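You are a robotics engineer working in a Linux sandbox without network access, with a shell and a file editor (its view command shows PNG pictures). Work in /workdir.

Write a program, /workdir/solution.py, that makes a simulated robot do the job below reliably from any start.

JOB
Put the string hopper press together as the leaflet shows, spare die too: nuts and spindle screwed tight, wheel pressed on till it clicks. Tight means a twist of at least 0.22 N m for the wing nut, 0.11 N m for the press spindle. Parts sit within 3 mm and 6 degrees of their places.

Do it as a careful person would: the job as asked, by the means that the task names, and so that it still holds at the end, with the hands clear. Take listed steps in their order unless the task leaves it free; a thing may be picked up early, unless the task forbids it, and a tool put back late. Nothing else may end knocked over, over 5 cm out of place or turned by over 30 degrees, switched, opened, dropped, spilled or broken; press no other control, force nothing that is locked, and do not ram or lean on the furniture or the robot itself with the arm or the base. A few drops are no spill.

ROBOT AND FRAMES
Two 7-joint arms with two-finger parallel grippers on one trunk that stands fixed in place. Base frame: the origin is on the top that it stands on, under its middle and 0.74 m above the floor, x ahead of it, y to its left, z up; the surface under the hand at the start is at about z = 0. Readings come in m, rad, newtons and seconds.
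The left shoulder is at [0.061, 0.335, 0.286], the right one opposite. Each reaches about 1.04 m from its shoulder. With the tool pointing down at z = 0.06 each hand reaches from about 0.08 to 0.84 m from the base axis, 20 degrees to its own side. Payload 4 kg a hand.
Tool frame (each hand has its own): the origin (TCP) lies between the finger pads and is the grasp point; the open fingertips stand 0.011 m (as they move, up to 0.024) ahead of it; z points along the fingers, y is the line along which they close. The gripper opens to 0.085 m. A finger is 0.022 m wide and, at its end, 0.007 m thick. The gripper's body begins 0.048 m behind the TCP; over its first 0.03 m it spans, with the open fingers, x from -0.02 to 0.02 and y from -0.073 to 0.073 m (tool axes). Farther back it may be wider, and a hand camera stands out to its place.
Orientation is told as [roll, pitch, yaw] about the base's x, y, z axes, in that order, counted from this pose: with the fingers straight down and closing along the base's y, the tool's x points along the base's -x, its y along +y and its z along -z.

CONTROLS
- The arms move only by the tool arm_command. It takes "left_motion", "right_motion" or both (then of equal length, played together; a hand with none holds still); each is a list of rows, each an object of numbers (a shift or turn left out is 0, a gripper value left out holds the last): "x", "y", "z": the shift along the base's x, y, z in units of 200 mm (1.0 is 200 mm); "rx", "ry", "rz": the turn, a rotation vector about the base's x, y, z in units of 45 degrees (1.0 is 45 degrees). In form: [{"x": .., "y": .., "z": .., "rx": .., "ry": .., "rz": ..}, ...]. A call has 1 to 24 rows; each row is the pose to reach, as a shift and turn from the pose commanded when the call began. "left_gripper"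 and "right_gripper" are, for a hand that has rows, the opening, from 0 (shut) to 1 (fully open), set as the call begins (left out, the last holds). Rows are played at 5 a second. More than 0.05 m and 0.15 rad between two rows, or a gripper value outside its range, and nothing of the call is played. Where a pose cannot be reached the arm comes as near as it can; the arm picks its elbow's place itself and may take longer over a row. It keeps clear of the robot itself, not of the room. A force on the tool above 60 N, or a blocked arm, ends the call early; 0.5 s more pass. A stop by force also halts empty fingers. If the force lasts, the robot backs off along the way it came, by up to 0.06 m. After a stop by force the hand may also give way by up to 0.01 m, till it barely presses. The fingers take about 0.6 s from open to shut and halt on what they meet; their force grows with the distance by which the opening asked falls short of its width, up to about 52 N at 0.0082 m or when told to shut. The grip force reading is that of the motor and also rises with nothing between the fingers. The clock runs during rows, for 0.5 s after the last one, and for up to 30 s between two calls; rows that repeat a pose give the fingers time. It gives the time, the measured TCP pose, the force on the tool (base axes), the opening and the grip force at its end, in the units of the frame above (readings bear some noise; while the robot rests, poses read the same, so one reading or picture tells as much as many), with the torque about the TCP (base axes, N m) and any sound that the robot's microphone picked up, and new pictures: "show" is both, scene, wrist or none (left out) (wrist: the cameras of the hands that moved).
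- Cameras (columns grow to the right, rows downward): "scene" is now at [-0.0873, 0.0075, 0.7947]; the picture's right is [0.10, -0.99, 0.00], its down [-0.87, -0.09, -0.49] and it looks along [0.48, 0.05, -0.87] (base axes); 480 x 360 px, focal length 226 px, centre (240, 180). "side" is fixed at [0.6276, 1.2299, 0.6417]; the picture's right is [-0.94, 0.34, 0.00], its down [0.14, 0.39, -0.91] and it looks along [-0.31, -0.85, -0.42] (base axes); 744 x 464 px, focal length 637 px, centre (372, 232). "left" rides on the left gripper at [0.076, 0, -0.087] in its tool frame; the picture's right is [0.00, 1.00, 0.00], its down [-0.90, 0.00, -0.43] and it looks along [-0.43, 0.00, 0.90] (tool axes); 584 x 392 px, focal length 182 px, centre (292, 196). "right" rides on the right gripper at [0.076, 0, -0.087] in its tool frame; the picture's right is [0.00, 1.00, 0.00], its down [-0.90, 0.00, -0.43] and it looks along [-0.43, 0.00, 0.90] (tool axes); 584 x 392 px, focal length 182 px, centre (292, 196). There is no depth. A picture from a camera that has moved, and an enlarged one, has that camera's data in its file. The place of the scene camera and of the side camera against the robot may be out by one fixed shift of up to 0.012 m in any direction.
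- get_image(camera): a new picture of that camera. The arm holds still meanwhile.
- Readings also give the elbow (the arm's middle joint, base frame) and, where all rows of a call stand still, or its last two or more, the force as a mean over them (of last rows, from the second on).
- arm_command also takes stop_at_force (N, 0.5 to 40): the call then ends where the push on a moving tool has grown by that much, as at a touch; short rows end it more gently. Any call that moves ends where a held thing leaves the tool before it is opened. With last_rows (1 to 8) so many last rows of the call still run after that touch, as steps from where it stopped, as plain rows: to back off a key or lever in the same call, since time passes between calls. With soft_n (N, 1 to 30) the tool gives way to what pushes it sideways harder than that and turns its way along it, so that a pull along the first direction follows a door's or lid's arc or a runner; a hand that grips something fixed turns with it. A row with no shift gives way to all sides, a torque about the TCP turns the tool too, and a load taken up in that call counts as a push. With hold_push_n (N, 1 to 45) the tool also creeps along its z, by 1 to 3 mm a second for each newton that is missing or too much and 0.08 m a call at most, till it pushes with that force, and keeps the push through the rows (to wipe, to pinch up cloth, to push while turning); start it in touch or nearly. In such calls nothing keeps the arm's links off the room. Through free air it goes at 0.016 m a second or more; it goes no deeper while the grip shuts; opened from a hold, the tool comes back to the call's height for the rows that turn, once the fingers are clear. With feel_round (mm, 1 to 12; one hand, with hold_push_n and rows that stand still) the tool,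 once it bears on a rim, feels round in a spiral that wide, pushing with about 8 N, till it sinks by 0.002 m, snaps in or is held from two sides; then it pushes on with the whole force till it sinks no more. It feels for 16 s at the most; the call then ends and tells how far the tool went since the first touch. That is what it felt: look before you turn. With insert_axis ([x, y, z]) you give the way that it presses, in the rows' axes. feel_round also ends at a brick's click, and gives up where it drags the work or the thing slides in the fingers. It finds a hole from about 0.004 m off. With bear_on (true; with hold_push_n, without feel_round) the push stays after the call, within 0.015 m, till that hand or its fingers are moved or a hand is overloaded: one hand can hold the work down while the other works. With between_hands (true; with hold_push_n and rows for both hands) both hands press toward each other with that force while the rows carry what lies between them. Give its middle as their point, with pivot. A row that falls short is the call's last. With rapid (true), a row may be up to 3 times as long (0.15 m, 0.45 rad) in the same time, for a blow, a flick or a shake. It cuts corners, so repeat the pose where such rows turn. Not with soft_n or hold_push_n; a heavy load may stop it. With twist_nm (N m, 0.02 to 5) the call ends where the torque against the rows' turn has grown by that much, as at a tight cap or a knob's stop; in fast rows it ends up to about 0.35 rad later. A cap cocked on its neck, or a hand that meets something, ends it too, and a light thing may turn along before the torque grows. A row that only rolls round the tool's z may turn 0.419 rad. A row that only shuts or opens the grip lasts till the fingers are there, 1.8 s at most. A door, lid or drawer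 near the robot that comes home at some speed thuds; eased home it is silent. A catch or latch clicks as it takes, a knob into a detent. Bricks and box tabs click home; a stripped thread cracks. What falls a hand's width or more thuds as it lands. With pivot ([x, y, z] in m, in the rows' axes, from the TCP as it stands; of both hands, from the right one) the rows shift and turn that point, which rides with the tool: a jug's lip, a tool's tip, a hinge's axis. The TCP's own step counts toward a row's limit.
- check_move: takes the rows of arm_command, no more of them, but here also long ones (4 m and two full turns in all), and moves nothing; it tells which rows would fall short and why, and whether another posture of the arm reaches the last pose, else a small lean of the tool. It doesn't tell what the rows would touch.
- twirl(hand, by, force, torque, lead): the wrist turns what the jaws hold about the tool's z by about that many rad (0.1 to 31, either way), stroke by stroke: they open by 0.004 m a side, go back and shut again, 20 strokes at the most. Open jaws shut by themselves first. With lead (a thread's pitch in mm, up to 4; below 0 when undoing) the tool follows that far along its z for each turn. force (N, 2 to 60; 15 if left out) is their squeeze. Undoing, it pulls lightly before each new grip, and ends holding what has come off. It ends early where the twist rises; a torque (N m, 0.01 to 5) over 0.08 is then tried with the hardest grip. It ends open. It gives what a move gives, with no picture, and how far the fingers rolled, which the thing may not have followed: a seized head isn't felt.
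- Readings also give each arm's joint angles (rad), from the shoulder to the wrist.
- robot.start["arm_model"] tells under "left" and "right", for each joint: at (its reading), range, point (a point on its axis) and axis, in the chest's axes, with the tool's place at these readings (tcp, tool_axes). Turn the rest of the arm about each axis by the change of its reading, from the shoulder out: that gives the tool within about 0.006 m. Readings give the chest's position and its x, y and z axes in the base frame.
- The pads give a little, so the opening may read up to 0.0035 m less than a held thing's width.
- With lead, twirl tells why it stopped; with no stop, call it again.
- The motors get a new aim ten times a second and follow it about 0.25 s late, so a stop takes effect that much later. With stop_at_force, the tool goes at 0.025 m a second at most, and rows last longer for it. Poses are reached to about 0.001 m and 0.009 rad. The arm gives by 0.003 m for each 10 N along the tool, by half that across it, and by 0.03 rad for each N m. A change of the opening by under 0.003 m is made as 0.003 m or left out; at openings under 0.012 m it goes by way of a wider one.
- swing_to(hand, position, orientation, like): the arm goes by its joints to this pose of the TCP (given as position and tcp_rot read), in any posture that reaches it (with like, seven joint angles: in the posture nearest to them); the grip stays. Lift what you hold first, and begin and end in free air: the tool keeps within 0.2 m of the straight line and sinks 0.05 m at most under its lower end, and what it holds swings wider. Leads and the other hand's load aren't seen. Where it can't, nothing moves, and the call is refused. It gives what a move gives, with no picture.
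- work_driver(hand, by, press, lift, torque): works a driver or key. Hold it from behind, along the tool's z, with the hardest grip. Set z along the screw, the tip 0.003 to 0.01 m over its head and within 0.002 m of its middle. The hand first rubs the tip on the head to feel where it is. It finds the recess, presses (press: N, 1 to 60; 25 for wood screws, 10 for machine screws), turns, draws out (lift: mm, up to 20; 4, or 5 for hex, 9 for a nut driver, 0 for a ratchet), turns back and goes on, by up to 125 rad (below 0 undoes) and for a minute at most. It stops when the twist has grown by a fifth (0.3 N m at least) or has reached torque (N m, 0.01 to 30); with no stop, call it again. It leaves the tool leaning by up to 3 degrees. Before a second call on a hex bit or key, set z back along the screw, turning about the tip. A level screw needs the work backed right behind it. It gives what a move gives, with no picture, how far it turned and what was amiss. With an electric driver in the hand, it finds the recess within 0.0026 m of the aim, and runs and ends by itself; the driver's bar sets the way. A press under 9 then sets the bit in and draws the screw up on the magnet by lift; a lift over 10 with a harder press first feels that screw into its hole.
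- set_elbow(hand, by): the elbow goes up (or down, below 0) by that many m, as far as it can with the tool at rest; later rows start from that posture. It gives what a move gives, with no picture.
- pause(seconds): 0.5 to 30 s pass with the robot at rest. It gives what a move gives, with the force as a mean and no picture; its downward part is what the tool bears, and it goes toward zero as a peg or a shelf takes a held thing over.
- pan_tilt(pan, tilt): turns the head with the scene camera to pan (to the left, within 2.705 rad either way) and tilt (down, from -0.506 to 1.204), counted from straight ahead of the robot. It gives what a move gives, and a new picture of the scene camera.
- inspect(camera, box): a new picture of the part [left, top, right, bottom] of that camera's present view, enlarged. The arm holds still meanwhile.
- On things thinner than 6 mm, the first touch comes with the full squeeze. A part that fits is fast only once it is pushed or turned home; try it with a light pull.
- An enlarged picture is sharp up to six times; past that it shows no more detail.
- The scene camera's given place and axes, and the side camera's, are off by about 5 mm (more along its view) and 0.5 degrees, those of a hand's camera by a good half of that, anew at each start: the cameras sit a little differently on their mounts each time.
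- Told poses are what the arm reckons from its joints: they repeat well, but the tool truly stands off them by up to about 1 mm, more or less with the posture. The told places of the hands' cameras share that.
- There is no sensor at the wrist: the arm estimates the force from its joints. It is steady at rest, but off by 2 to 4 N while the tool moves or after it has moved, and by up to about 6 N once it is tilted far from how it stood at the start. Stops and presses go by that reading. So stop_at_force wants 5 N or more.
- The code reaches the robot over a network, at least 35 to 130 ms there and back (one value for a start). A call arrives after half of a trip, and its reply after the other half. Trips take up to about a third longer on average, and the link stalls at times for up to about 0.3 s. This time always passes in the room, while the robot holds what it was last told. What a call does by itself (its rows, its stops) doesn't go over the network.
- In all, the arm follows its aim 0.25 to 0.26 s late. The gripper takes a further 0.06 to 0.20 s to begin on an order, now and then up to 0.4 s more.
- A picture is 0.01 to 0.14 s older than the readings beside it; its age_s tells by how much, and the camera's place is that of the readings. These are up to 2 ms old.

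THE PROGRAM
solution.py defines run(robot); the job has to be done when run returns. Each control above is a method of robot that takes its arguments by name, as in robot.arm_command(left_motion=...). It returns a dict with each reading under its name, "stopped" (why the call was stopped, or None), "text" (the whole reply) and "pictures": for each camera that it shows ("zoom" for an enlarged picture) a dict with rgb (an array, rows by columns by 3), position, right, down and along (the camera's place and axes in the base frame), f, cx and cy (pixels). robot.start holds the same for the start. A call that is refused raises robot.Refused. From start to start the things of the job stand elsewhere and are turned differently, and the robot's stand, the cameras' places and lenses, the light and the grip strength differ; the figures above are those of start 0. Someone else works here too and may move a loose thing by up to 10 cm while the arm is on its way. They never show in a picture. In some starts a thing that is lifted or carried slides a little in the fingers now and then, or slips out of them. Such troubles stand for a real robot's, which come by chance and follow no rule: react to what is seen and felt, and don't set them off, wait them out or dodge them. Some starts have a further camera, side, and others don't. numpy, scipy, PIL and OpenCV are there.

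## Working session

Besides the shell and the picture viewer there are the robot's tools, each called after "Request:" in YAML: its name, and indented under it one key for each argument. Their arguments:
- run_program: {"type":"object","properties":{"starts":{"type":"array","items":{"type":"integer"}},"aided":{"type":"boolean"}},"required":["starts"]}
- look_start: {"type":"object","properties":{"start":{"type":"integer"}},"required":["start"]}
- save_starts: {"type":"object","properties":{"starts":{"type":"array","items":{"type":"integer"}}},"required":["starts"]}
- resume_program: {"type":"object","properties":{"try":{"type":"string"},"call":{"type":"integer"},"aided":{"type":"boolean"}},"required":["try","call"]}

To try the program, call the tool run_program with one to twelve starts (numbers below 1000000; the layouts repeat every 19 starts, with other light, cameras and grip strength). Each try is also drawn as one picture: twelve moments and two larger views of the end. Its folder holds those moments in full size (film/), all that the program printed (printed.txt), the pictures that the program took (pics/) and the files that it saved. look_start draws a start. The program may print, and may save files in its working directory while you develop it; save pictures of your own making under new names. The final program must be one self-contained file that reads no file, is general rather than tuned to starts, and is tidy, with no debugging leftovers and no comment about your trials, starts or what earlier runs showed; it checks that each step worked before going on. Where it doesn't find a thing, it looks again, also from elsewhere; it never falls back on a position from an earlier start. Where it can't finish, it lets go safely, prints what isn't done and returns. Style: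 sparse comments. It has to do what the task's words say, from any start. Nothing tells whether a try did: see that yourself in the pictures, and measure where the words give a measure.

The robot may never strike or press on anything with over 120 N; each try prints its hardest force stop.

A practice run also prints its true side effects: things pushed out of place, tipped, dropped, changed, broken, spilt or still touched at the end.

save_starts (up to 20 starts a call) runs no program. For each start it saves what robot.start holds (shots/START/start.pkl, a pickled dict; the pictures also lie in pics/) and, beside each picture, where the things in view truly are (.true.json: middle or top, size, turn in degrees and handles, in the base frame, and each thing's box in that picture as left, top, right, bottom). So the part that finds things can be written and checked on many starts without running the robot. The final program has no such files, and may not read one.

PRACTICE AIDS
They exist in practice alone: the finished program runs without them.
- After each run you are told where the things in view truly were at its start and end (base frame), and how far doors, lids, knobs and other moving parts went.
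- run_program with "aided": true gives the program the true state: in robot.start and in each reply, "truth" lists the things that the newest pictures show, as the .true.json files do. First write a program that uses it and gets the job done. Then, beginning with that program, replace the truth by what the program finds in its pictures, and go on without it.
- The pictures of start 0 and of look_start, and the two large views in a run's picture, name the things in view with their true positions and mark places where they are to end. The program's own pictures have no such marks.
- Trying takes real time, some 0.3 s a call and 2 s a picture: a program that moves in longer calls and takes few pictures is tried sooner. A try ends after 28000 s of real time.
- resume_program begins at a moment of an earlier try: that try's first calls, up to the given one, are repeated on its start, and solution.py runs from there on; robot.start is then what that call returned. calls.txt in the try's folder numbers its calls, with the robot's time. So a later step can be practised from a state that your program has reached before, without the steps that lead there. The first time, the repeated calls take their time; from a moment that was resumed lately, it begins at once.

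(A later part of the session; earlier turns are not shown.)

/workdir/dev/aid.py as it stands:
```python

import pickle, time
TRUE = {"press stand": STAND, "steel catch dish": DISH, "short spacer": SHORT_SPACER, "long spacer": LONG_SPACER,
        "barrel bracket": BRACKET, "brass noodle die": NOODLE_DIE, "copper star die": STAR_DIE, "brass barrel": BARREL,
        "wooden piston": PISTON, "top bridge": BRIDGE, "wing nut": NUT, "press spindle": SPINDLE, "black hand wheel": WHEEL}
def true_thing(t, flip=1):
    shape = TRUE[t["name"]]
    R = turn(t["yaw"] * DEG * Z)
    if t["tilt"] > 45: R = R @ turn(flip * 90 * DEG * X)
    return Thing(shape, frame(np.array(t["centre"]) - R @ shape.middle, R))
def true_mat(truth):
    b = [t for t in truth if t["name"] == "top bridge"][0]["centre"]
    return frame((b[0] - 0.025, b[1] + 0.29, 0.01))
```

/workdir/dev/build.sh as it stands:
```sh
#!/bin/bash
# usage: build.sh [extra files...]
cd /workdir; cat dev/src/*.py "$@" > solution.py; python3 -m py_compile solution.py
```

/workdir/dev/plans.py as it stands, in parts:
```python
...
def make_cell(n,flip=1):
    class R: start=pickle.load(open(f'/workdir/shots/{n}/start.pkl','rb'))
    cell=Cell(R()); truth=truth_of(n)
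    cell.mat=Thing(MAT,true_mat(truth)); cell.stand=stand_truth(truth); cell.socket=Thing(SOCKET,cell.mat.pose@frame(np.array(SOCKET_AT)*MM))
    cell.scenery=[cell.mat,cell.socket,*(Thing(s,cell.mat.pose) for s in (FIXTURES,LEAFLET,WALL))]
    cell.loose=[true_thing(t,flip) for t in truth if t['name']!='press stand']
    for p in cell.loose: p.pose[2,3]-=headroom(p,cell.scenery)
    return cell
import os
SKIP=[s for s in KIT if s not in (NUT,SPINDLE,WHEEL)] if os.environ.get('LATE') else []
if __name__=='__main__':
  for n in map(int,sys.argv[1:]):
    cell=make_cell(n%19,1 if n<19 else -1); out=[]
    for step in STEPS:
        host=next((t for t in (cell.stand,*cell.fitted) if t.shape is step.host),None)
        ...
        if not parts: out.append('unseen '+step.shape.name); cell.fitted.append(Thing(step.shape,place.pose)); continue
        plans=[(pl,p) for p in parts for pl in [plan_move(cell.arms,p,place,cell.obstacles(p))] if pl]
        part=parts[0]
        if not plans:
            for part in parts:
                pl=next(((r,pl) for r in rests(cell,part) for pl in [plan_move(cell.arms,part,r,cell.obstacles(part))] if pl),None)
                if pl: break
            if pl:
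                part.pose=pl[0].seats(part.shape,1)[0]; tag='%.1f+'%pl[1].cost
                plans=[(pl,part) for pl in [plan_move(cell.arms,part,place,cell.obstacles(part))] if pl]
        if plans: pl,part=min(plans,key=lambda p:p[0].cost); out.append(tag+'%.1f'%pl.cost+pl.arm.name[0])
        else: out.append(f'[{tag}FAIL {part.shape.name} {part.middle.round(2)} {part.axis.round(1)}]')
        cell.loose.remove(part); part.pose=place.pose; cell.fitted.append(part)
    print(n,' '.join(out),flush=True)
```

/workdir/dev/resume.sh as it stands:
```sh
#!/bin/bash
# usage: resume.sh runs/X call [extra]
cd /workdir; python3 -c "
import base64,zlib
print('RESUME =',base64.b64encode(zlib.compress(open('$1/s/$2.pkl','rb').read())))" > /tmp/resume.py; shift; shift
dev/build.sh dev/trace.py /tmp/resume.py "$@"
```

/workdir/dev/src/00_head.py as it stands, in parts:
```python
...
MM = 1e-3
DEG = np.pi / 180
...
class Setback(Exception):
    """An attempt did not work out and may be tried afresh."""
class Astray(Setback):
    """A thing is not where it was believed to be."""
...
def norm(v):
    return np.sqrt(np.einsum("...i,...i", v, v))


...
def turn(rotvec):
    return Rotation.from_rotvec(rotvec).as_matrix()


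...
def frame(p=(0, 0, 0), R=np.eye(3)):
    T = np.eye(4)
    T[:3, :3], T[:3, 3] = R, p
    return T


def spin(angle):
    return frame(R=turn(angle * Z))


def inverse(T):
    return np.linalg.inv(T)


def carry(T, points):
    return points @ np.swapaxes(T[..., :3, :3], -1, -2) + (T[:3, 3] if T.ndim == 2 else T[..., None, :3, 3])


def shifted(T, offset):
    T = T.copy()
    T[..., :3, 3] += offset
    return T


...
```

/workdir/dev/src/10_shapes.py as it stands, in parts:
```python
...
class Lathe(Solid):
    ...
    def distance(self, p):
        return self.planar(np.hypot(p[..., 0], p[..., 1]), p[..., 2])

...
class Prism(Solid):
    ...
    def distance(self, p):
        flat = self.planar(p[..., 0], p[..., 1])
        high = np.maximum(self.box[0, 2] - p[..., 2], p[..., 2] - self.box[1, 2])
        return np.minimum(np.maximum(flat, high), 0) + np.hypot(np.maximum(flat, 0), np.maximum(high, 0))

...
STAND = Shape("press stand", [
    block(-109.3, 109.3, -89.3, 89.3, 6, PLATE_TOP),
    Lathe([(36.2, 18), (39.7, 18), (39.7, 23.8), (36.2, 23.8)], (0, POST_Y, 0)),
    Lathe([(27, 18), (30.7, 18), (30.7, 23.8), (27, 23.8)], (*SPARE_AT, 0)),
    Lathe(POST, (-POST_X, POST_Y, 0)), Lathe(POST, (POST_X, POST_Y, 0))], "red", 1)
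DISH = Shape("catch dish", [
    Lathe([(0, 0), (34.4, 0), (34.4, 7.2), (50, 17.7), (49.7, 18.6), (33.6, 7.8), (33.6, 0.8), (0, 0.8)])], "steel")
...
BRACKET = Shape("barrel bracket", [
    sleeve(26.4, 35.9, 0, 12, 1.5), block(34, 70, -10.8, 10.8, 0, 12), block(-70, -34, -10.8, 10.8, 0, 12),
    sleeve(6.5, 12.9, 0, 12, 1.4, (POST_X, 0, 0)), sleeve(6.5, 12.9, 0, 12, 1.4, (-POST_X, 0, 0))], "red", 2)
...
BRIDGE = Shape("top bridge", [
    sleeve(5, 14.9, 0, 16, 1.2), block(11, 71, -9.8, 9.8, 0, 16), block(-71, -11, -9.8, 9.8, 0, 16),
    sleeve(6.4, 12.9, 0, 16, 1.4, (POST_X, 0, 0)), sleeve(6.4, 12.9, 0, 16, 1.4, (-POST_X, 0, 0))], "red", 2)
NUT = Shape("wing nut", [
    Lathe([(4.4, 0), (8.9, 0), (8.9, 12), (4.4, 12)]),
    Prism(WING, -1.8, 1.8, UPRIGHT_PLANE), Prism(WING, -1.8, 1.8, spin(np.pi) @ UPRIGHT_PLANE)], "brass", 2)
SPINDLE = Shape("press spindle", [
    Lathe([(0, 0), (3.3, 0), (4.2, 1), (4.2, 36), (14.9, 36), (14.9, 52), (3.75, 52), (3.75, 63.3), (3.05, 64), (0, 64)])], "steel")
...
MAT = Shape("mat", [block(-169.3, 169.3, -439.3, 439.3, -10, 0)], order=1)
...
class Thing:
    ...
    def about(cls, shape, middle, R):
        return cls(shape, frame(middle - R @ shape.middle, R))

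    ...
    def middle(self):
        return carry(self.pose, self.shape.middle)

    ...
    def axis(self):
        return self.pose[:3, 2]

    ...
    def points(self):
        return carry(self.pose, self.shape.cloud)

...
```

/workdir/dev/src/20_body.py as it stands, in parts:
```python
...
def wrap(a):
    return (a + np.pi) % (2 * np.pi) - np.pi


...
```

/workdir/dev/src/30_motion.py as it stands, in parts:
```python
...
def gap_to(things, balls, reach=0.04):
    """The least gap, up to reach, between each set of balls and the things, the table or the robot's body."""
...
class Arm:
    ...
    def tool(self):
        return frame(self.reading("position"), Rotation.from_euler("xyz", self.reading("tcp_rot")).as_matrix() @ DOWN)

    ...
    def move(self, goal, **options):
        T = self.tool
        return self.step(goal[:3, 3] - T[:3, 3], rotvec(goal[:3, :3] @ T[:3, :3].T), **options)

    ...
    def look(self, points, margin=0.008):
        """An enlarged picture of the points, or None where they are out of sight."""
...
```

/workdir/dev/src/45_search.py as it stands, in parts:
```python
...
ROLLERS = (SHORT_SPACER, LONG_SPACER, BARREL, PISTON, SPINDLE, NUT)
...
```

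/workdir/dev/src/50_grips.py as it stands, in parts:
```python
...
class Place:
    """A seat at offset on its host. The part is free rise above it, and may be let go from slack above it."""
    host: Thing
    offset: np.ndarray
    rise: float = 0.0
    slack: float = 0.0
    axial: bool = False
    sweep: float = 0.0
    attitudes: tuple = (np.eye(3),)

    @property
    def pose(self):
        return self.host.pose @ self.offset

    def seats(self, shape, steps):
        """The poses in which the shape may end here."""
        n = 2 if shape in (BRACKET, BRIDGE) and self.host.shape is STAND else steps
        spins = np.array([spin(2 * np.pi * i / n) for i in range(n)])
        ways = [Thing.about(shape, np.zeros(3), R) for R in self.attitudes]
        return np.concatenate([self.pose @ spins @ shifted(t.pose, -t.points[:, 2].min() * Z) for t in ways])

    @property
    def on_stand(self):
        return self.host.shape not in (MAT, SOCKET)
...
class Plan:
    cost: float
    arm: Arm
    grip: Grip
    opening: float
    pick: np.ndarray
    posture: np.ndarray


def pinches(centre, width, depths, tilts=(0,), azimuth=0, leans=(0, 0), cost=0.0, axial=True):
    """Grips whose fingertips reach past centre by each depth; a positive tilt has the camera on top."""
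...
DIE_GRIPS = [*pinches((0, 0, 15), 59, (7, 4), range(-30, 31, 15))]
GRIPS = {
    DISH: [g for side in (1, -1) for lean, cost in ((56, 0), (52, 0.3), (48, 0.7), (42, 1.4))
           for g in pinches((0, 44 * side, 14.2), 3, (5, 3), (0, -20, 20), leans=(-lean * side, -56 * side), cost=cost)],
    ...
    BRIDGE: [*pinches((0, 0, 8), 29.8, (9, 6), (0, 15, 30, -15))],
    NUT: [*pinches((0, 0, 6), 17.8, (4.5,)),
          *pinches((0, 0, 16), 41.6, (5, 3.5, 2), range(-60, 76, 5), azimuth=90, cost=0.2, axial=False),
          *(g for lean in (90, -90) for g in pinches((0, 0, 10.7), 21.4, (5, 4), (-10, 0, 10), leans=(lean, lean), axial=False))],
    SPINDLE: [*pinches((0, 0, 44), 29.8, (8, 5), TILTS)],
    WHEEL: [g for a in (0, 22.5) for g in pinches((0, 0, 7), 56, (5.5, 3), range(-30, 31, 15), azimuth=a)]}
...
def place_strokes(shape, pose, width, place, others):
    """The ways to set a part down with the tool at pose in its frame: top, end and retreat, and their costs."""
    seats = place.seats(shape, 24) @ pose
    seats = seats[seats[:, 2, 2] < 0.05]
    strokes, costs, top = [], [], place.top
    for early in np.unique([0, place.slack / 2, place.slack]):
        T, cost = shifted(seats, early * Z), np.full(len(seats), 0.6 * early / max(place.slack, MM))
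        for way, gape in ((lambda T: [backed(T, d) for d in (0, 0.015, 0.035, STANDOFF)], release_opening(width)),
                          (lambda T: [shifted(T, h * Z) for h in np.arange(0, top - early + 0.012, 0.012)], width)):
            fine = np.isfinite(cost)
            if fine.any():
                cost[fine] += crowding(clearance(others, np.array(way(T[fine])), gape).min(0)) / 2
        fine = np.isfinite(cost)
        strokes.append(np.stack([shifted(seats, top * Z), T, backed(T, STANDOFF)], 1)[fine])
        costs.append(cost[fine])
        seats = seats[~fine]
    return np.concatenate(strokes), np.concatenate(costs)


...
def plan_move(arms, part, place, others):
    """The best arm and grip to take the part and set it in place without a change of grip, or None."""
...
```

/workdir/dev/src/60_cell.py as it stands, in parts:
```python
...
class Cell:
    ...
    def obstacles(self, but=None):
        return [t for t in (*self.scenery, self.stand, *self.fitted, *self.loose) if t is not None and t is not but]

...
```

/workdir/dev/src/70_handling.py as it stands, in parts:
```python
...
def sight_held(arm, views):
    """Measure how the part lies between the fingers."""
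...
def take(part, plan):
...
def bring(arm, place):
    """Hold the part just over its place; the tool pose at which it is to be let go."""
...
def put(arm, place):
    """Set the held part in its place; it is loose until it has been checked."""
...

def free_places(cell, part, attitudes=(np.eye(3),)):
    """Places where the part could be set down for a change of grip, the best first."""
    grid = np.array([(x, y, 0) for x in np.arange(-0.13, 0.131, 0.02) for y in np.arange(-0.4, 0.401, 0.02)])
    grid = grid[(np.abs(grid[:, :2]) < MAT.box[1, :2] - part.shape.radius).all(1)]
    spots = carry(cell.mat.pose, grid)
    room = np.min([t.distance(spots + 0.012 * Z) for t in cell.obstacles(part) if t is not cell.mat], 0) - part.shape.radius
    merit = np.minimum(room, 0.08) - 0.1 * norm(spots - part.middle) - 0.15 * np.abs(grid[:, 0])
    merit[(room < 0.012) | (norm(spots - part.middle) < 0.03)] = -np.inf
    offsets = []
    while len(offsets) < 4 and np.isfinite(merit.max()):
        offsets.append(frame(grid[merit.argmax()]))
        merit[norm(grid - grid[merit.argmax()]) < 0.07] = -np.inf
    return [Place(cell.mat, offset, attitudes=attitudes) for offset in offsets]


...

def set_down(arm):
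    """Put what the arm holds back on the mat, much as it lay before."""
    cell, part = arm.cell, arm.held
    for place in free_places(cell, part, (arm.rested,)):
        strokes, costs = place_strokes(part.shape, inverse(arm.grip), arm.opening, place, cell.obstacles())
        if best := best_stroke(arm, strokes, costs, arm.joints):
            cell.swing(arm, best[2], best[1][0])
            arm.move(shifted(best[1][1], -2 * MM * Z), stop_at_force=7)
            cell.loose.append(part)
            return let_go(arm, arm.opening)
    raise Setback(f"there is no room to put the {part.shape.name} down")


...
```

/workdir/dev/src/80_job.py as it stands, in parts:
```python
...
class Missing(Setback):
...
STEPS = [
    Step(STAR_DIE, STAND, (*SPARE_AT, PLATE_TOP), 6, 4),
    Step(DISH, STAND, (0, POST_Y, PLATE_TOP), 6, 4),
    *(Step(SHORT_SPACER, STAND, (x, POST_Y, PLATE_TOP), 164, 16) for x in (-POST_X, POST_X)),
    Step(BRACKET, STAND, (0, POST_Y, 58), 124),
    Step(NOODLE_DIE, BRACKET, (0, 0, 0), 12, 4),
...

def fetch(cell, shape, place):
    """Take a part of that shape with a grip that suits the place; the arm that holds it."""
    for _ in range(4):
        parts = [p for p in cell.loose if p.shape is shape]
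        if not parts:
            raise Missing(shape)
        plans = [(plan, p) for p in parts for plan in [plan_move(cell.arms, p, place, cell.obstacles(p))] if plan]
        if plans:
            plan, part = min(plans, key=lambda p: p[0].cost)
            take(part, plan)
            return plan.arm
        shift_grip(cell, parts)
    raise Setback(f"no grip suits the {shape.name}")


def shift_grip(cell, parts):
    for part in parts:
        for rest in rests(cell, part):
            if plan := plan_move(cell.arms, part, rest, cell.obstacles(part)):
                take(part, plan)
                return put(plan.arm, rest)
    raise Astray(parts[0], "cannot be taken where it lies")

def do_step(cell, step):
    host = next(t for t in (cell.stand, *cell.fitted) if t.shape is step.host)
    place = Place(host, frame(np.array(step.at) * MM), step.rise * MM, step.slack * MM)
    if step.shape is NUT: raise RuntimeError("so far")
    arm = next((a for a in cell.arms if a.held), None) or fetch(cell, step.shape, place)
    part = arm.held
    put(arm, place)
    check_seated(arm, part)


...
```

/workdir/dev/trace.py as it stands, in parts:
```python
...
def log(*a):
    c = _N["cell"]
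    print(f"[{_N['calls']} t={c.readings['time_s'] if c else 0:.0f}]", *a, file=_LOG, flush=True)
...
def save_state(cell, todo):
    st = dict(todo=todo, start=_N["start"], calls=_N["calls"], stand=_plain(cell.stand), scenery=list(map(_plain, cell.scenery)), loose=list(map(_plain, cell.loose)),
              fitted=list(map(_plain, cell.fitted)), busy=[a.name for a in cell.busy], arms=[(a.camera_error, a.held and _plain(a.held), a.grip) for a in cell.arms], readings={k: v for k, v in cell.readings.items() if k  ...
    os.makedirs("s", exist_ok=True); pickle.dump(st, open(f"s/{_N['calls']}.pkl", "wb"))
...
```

View /workdir/pics/a.png

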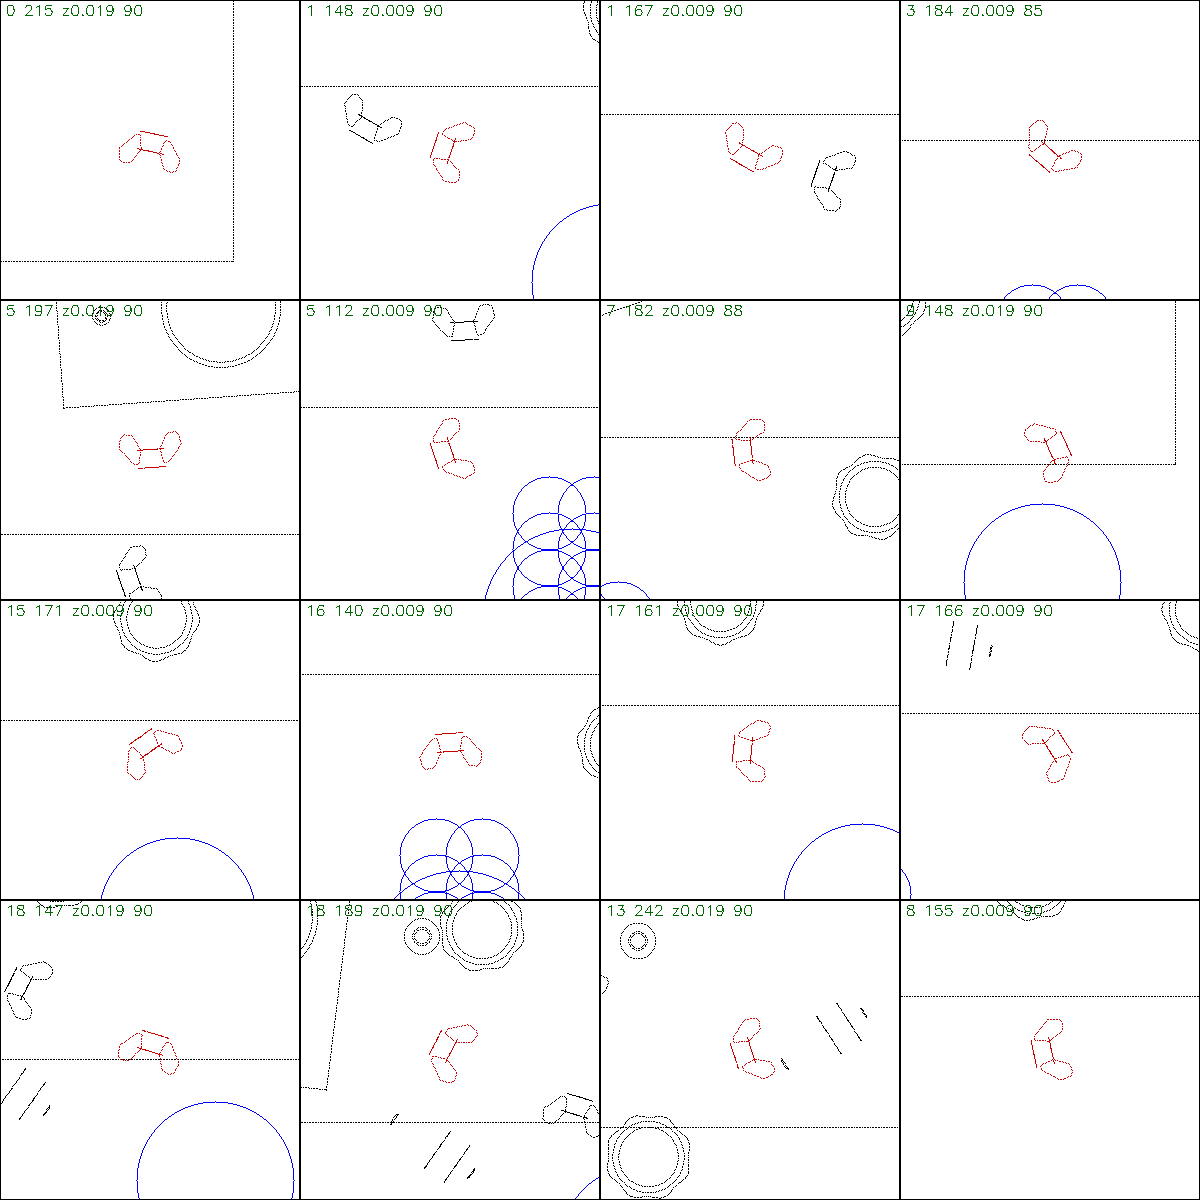

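```bash
cd /workdir; python3 - <<'E'
p='dev/src/50_grips.py'; s=open(p).read()
a=s.index("    NUT: [*pinches"); b=s.index("    SPINDLE: [*pinches")
s=s[:a]+"    NUT: [*pinches((0, 0, 6), 17.8, (4.5,)), *LYING_NUT_GRIPS],\n"+s[b:]
s=s.replace("""GRIPS = {
""","""LYING_NUT_GRIPS = [
    *pinches((0, 0, 16), 41.6, (5, 3.5, 2), range(-130, 131, 5), azimuth=90, cost=0.2, axial=False),
    *(g for centre, width, depths, lean, lean_most, cost in (
        ((0, 0, 10.7), 21.4, (5, 4), 90, 20, 0.2),  # foot of the hub against the wings
        ((0, 0, 6), 12, (-3.2,), 90, 0, 0.6),  # ends of the hub, above the wings
        ((-3.1, 0, 13), 35.4, (5, 3.5, 2), 40, 40, 0.6),  # cornerwise
        ((17.8, 0, 20.5), 12, (5, 3.5, 2), 33.5, 30, 1.0))  # one wing
      for side in (90, -90) for over in (lean, lean + 180)
      for g in pinches(centre, width, depths, range(side - lean_most, side + lean_most + 1, 10), 90, (over, over), cost))]
GRIPS = {
""")
s=s.replace("""    attitudes: tuple = (np.eye(3),)
""","""    attitude: np.ndarray = None
    arc: float = 2 * np.pi
""")
a=s.index("        n = 2 if shape in (BRACKET"); b=s.index("    @property\n    def on_stand")
s=s[:a]+"""        n = 2 if shape in (BRACKET, BRIDGE) and self.host.shape is STAND else steps
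        angles = wrap(2 * np.pi * np.arange(n) / n)
        part = Thing.about(shape, np.zeros(3), np.eye(3) if self.attitude is None else self.attitude)
        spins = np.array([spin(a) for a in angles[np.abs(angles) <= self.arc / 2]])
        return self.pose @ spins @ shifted(part.pose, -part.points[:, 2].min() * Z)

"""+s[b:]
open(p,'w').write(s)

p='dev/src/70_handling.py'; s=open(p).read()
a=s.index("def free_places"); b=s.index("def set_down")
s=s[:a]+'''def free_spots(cell, part, others):
    """Spots on the mat where the part could be set down, the best first."""
    grid = np.array([(x, y, 0) for x in np.arange(-0.13, 0.131, 0.02) for y in np.arange(-0.4, 0.401, 0.02)])
    grid = grid[(np.abs(grid[:, :2]) < MAT.box[1, :2] - part.shape.radius).all(1)]
    spots = carry(cell.mat.pose, grid)
    room = np.min([t.distance(spots + 0.012 * Z) for t in others if t is not cell.mat], 0) - part.shape.radius
    elbow_room = gap_to(others, np.c_[spots + 0.17 * Z, 0 * room][:, None], 0.17)
    merit = np.minimum(room, 0.07) + 0.5 * elbow_room - 0.06 * norm(spots - part.middle)
    merit[(room < 0.012) | (norm(spots - part.middle) < 0.03)] = -np.inf
    offsets = []
    while len(offsets) < 4 and np.isfinite(merit.max()):
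        offsets.append(frame(grid[merit.argmax()]))
        merit[norm(grid - grid[merit.argmax()]) < 0.08] = -np.inf
    return offsets


def rests(cell, part, others):
    """Where the part may wait for a new grip: upright if it can be, else lying with more room round it."""
    spots = free_spots(cell, part, others)
    if part.shape is SPINDLE:
        yield Place(cell.socket, frame(0.5 * MM * Z), 0.021, 0.004)
    else:
        yield from (Place(cell.mat, spot) for spot in spots)
    for spot in spots if part.shape in ROLLERS else ():
        for angle in np.arange(8) * np.pi / 4:
            for roll in (0, np.pi) if part.shape is NUT else (None,):
                yield Place(cell.mat, spot @ spin(angle), attitude=turn(90 * DEG * X) @ turn((roll or 0) * Z), arc=35 * DEG)


def plan_moves(cell, part, place, others, regrips):
    """The first of so many moves, and one more, that take the part to the place: its plan and its goal, or None."""
    for goal in rests(cell, part, others) if regrips else [place]:
        plan = plan_move(cell.arms, part, goal, others)
        if plan and (not regrips or plan_moves(cell, Thing(part.shape, plan.seat), place, others, regrips - 1)):
            return plan, goal
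    return None


'''+s[b:]
s=s.replace("for place in free_places(cell, part, (arm.rested,)):\n","for spot in free_spots(cell, part, cell.obstacles()):\n        place = Place(cell.mat, spot, attitude=arm.rested)\n")
open(p,'w').write(s)
E
grep -n "Plan(" dev/src/*.py
```

```text
dev/src/50_grips.py:185:            plans.append(Plan(grip.cost + pick[0] + put[0], arm, grip, opening, pick[1][1], pick[2]))
```

```bash
cd /workdir; python3 - <<'E'
p='dev/src/50_grips.py'; s=open(p).read()
s=s.replace("""        return self.pose @ spins @ shifted(part.pose, -part.points[:, 2].min() * Z)
""","""        seats = self.pose @ spins @ shifted(part.pose, -part.points[:, 2].min() * Z)
        return seats if self.attitude is None else np.r_[seats, seats @ spin(np.pi)]
""")
s=s.replace("    posture: np.ndarray\n","    posture: np.ndarray\n    seat: np.ndarray\n")
s=s.replace("pick[1][1], pick[2]))","pick[1][1], pick[2],\n                              put[1][1] @ inverse(grip.shut)))")
open(p,'w').write(s)
p='dev/src/70_handling.py'; s=open(p).read()
s=s.replace("""        for angle in np.arange(8) * np.pi / 4:
            for roll in (0, np.pi) if part.shape is NUT else (None,):
                yield Place(cell.mat, spot @ spin(angle), attitude=turn(90 * DEG * X) @ turn((roll or 0) * Z), arc=35 * DEG)
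""","""        lying = turn(90 * DEG * (X if part.shape is NUT else Y))
        yield from (Place(cell.mat, spot @ spin(a), attitude=lying, arc=35 * DEG) for a in np.arange(8) * np.pi / 4)
""")
open(p,'w').write(s)
p='dev/src/80_job.py'; s=open(p).read()
a=s.index("def fetch"); b=s.index("def do_step")
s=s[:a]+'''def fetch(cell, shape, place):
    """Take a part of that shape with a grip that suits the place, changing grips on the way if need be; the arm."""
    for _ in range(5):
        parts = [p for p in cell.loose if p.shape is shape]
        if not parts:
            raise Missing(shape)
        for regrips in range(3):
            moves = [(*m, p) for p in parts for m in [plan_moves(cell, p, place, cell.obstacles(p), regrips)] if m]
            if moves:
                break
        else:
            raise Astray(parts[0], "cannot be taken where it lies")
        plan, goal, part = min(moves, key=lambda m: m[0].cost)
        take(part, plan)
        if goal is place:
            return plan.arm
        put(plan.arm, goal)
    raise Setback(f"no grip suits the {shape.name}")


'''+s[b:]
open(p,'w').write(s)

p='dev/plans.py'; s=open(p).read()
a=s.index("        plans=[(pl,p) for p in parts"); b=s.index("        cell.loose.remove(part); part.pose")
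s=s[:a]+'''        part=parts[0]
        for hop in range(4):
            for regrips in range(3):
                moves=[(*m,p) for p in parts for m in [plan_moves(cell,p,place,cell.obstacles(p),regrips)] if m]
                if moves: break
            if not moves: tag+=f'[FAIL {part.shape.name} {part.middle.round(2)} {part.axis.round(1)}]'; break
            pl,goal,part=min(moves,key=lambda m:m[0].cost); tag+='%.1f'%pl.cost+pl.arm.name[0]
            if goal is place: break
            tag+='(%.0f)+'%(pl.grip.width*1e3); part.pose=pl.seat
        out.append(tag)
'''+s[b:]
s=s.replace("    print(n,' '.join(out),flush=True)","    print(n,'  '.join(out),'cpu %.0f'%(time.process_time()-t0),flush=True)").replace("; out=[]\n","; out=[]; t0=time.process_time()\n")
s=s.replace("    return cell\nimport os","""    for p in cell.loose:
        t=min(truth,key=lambda t:norm(np.array(t['centre'][:2])-p.middle[:2]))
        if p.shape is NUT and abs(p.middle[2]-t['centre'][2])>0.002:
            c=[Thing.about(NUT,np.array(t['centre']),p.pose[:3,:3]@turn(a*DEG*Z)) for a in (-17,17)]
            p.pose=max(c,key=lambda c:cell.mat.distance(c.points).min()).pose
        elif p.shape is NUT and n==2: p.pose=p.pose@spin(18*DEG)
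    return cell
import os""")
open(p,'w').write(s)
E
(LATE=1 timeout 560 python3 dev/plans.py $(seq 0 2 18) > /tmp/pl1.txt 2>&1 &) ; LATE=1 timeout 560 python3 dev/plans.py $(seq 1 2 18) > /tmp/pl2.txt 2>&1; sleep 15; sort -n /tmp/pl1.txt /tmp/pl2.txt
```

```text
0 3.7l(42)+2.0l  4.0r(35)+4.2r(42)+2.0l  3.0l(30)+0.7l  1.2l cpu 113
1 2.3l(12)+3.1r(42)+2.0l  6.5l(12)+1.8l  2.7r(30)+0.8l  1.8l cpu 101
2 5.3r(12)+2.1r  4.7l(35)+3.6r(42)+2.6r  2.6r(30)+0.7l  0.9l cpu 88
3 5.7r(12)+1.8l  2.9l(12)+4.4l(42)+2.5l  3.1l(30)+0.6l  1.6l cpu 57
4 3.5r(42)+2.0l  7.0r(12)+1.6l  4.8r(30)+1.0l  2.0l cpu 9
5 2.6r(12)+3.6l(42)+2.3l  2.7r(12)+4.5l(12)+2.1l  4.6l(30)+0.7l  1.3l cpu 180
6 3.9l(42)+2.1l  5.4r(12)+2.1l  2.4r(30)+0.9l  1.8l cpu 6
7 3.5l(42)+2.3l  2.4l(12)+5.0l(42)+1.9l  2.6r(30)+1.0l  1.3l cpu 54
8 3.4r(42)+2.8l  5.2l(42)+2.2r  2.6r(30)+0.7l  1.1l cpu 64
9 4.1l(42)+2.1l  5.8l(12)+2.5r  2.3l(30)+0.7l  1.3l cpu 5
10 3.4l(42)+3.0l  3.7l(42)+2.2l  3.2r(30)+0.9l  2.3l cpu 7
11 3.3l(42)+1.8l  4.1r(42)+2.1r  3.3l(30)+1.7l  3.1l(56)+1.1l cpu 7
12 3.6r(42)+1.6l  4.0r(42)+2.7r  2.6r(30)+0.7l  1.0l cpu 7
13 3.7r(42)+2.0l  5.3r(12)+2.8r  2.9r(30)+1.0r  1.0l cpu 6
14 3.2r(42)+2.2l  3.9r(42)+2.1l  2.6l(30)+0.8l  2.5r(56)+2.3l cpu 7
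15 5.5l(42)+1.8l  4.2r(35)+3.7r(42)+2.0r  2.6l(30)+1.0l  1.5l cpu 57
16 3.7r(42)+2.0l  2.6l(42)+4.7l(42)+2.0l  2.7r(30)+0.8l  1.3l cpu 74
```

```bash
cd /workdir; pkill -f plans.py; python3 - <<'E'
p='dev/src/50_grips.py'; s=open(p).read()
s=s.replace("    posture: np.ndarray\n    seat: np.ndarray\n","    posture: np.ndarray\n")
s=s.replace("pick[1][1], pick[2],\n                              put[1][1] @ inverse(grip.shut)))","pick[1][1], pick[2]))")
s=s.replace("    seats = seats[seats[:, 2, 2] < 0.05]\n","    seats = seats[(seats[:, 2, 2] < 0.05) & ((np.abs(seats[:, 2, 1]) < 0.45) | (shape is DISH))]\n")
open(p,'w').write(s)
p='dev/src/70_handling.py'; s=open(p).read()
a=s.index("    for goal in rests(cell, part, others) if regrips"); b=s.index("def set_down")
s=s[:a]+'''    for goal in rests(cell, part, others) if regrips else [place]:
        if not regrips or plan_moves(cell, Thing(part.shape, goal.seats(part.shape, 1)[0]), place, others, regrips - 1):
            if plan := plan_move(cell.arms, part, goal, others):
                return plan, goal
    return None


'''+s[b:]
open(p,'w').write(s)
p='dev/plans.py'; s=open(p).read()
s=s.replace("part.pose=pl.seat","part.pose=goal.seats(part.shape,1)[0]")
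open(p,'w').write(s)
E
(LATE=1 timeout 560 python3 dev/plans.py $(seq 0 2 18) > /tmp/pl1.txt 2>&1 &) ; LATE=1 timeout 560 python3 dev/plans.py $(seq 1 2 18) > /tmp/pl2.txt 2>&1; sleep 15; sort -n /tmp/pl1.txt /tmp/pl2.txt
```

```text
0 3.7l(42)+2.0l  4.0r(35)+3.9r(42)+2.0l  3.0l(30)+0.7l  1.2l cpu 17
1 2.3l(12)+3.7l(42)+2.4l  2.9l(12)+3.6l(42)+2.7r  2.7r(30)+0.8l  1.8l cpu 47
2 2.9r(21)+3.6r(42)+2.6r  4.7l(35)+3.6r(42)+2.7r  2.6r(30)+0.7l  0.9l cpu 37
3 2.4l(12)+4.7l(42)+1.6l  2.9l(12)+4.3l(42)+1.7l  3.1l(30)+0.6l  1.6l cpu 38
4 3.5r(42)+2.1l  3.5l(42)+4.2r(42)+2.2l  4.8r(30)+1.0l  2.0l cpu 17
5 2.6r(12)+3.5l(42)+2.2l  2.7r(12)+3.5l(42)+2.2l  4.6l(30)+0.7l  1.3l cpu 42
6 3.9l(42)+2.1l  3.9l(42)+2.1l  2.4r(30)+0.9l  1.8l cpu 6
7 3.5l(42)+2.2l  2.4l(12)+4.9l(42)+2.1l  2.6r(30)+1.0l  1.3l cpu 16
8 3.4r(42)+2.7l  5.2l(42)+1.9l  2.6r(30)+0.7l  1.1l cpu 8
9 4.1l(42)+2.3l  3.9r(35)+3.7r(42)+2.0r  2.3l(30)+0.7l  1.3l cpu 20
10 3.4l(42)+3.0l  3.7l(42)+2.2l  3.2r(30)+0.9l  2.3l cpu 4
11 3.3l(42)+1.8l  4.1r(42)+2.3r  3.3l(30)+1.7l  3.1l(56)+1.1l cpu 5
12 3.6r(42)+1.8l  4.0r(42)+2.7r  2.6r(30)+0.7l  1.0l cpu 4
13 3.7r(42)+1.6l  2.7r(21)+4.0r(42)+2.5r  2.9r(30)+1.0r  1.0l cpu 22
14 3.2r(42)+1.8l  3.9r(42)+2.1l  2.6l(30)+0.8l  2.5r(56)+2.3l cpu 5
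15 5.5l(42)+1.8l  4.2r(35)+3.7r(42)+2.3r  2.6l(30)+1.0l  1.5l cpu 14
16 3.7r(42)+1.8l  2.6l(42)+5.1l(42)+1.9l  2.7r(30)+0.8l  1.3l cpu 15
17 3.2l(35)+3.8r(42)+2.4r  3.7l(12)+3.8r(42)+2.4r  3.3l(30)+0.7l  1.4l cpu 37
18 3.1l(42)+3.9r(42)+2.0l  4.1l(35)+3.9r(42)+1.9l  3.2l(30)+2.7l(30)+0.5l  1.0l cpu 42
```

```bash
cd /workdir; cat > /tmp/e1.py <<'E'
def EXPERIMENT(cell):
    step = STEPS[11]
    place = Place(cell.stand, frame(np.array(step.at) * MM), step.rise * MM, 0, True, 1.65)
    arm = fetch(cell, NUT, place)
    end = bring(arm, place)
    save_state(cell, 11)
    log("end", end[:3, 3] * 1e3, arm.tool[:3, 2])
    arm.move(end, stop_at_force=6)
    save_state(cell, 11)
    log("nut bottom over stand", (arm.held.pose[2, 3] - cell.stand.pose[2, 3]) * 1e3)
    sight_held(arm, [arm.look(arm.held.points)])
    log("nut bottom over stand", (arm.held.pose[2, 3] - cell.stand.pose[2, 3]) * 1e3)
E
dev/resume.sh runs/015_start2 288 /tmp/e1.py
```

```text
(no output)
```

Request:
resume_program:
  try: "015_start2"
  call: 288

```text
start 2: the program ran to its end; ended at 493 s after 26 calls; force stops 0; side effects: pr board is still touched; picture: runs/016_start2/film.png
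truly, at the start (base frame, m): press stand middle [0.36, -0.035, 0.101], turned -90.0 degrees; steel catch dish middle [0.533, 0.375, 0.02], turned 56.0 degrees; short spacer middle [0.269, 0.329, 0.03], turned 72.0 degrees; long spacer middle [0.223, 0.328, 0.05], turned -178.0 degrees; short spacer middle [0.233, -0.029, 0.03], turned 53.0 degrees; long spacer middle [0.216, 0.286, 0.05], turned 62.0 degrees; barrel bracket middle [0.475, -0.325, 0.028], turned -90.0 degrees; brass noodle die middle [0.147, 0.097, 0.009], turned -171.0 degrees; copper star die middle [0.355, 0.326, 0.019], turned 69.0 degrees; brass barrel middle [0.485, 0.239, 0.041], turned -64.0 degrees; wooden piston middle [0.395, 0.137, 0.036], turned -117.0 degrees; top bridge middle [0.385, -0.325, 0.03], turned -90.0 degrees; wing nut middle [0.235, -0.258, 0.019], turned -23.0 degrees; wing nut middle [0.321, -0.39, 0.019], turned 31.0 degrees; press spindle middle [0.304, -0.286, 0.025], turned 5.0 degrees; black hand wheel middle [0.182, -0.148, 0.017], turned 71.0 degrees
truly, at the end (base frame, m): press stand middle [0.36, -0.035, 0.101], turned -90.0 degrees; steel catch dish middle [0.39, -0.034, 0.038], turned -21.0 degrees; short spacer middle [0.39, 0.046, 0.048], turned -31.0 degrees; long spacer middle [0.39, -0.115, 0.12], turned 81.0 degrees; short spacer middle [0.39, -0.115, 0.048], turned 23.0 degrees; long spacer middle [0.39, 0.046, 0.12], turned -21.0 degrees; barrel bracket middle [0.391, -0.035, 0.074], turned -90.0 degrees; brass noodle die middle [0.391, -0.035, 0.077], turned 142.0 degrees; copper star die middle [0.31, 0.026, 0.037], turned 24.0 degrees; brass barrel middle [0.392, -0.035, 0.103], turned -94.0 degrees; wooden piston middle [0.392, -0.035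, 0.124], turned -177.0 degrees; top bridge middle [0.391, -0.035, 0.168], turned -90.0 degrees; wing nut middle [0.235, -0.258, 0.019], turned -23.0 degrees; wing nut middle [0.289, -0.415, 0.019], turned -15.0 degrees; press spindle middle [0.304, -0.286, 0.025], turned 5.0 degrees; black hand wheel middle [0.182, -0.148, 0.017], turned 71.0 degrees
<run_path>.Setback: stopped in row 1 (right hand): the force on the tool changed by as much as was asked; the commanded pose now lies on the row's line, as far along as the tool got
```

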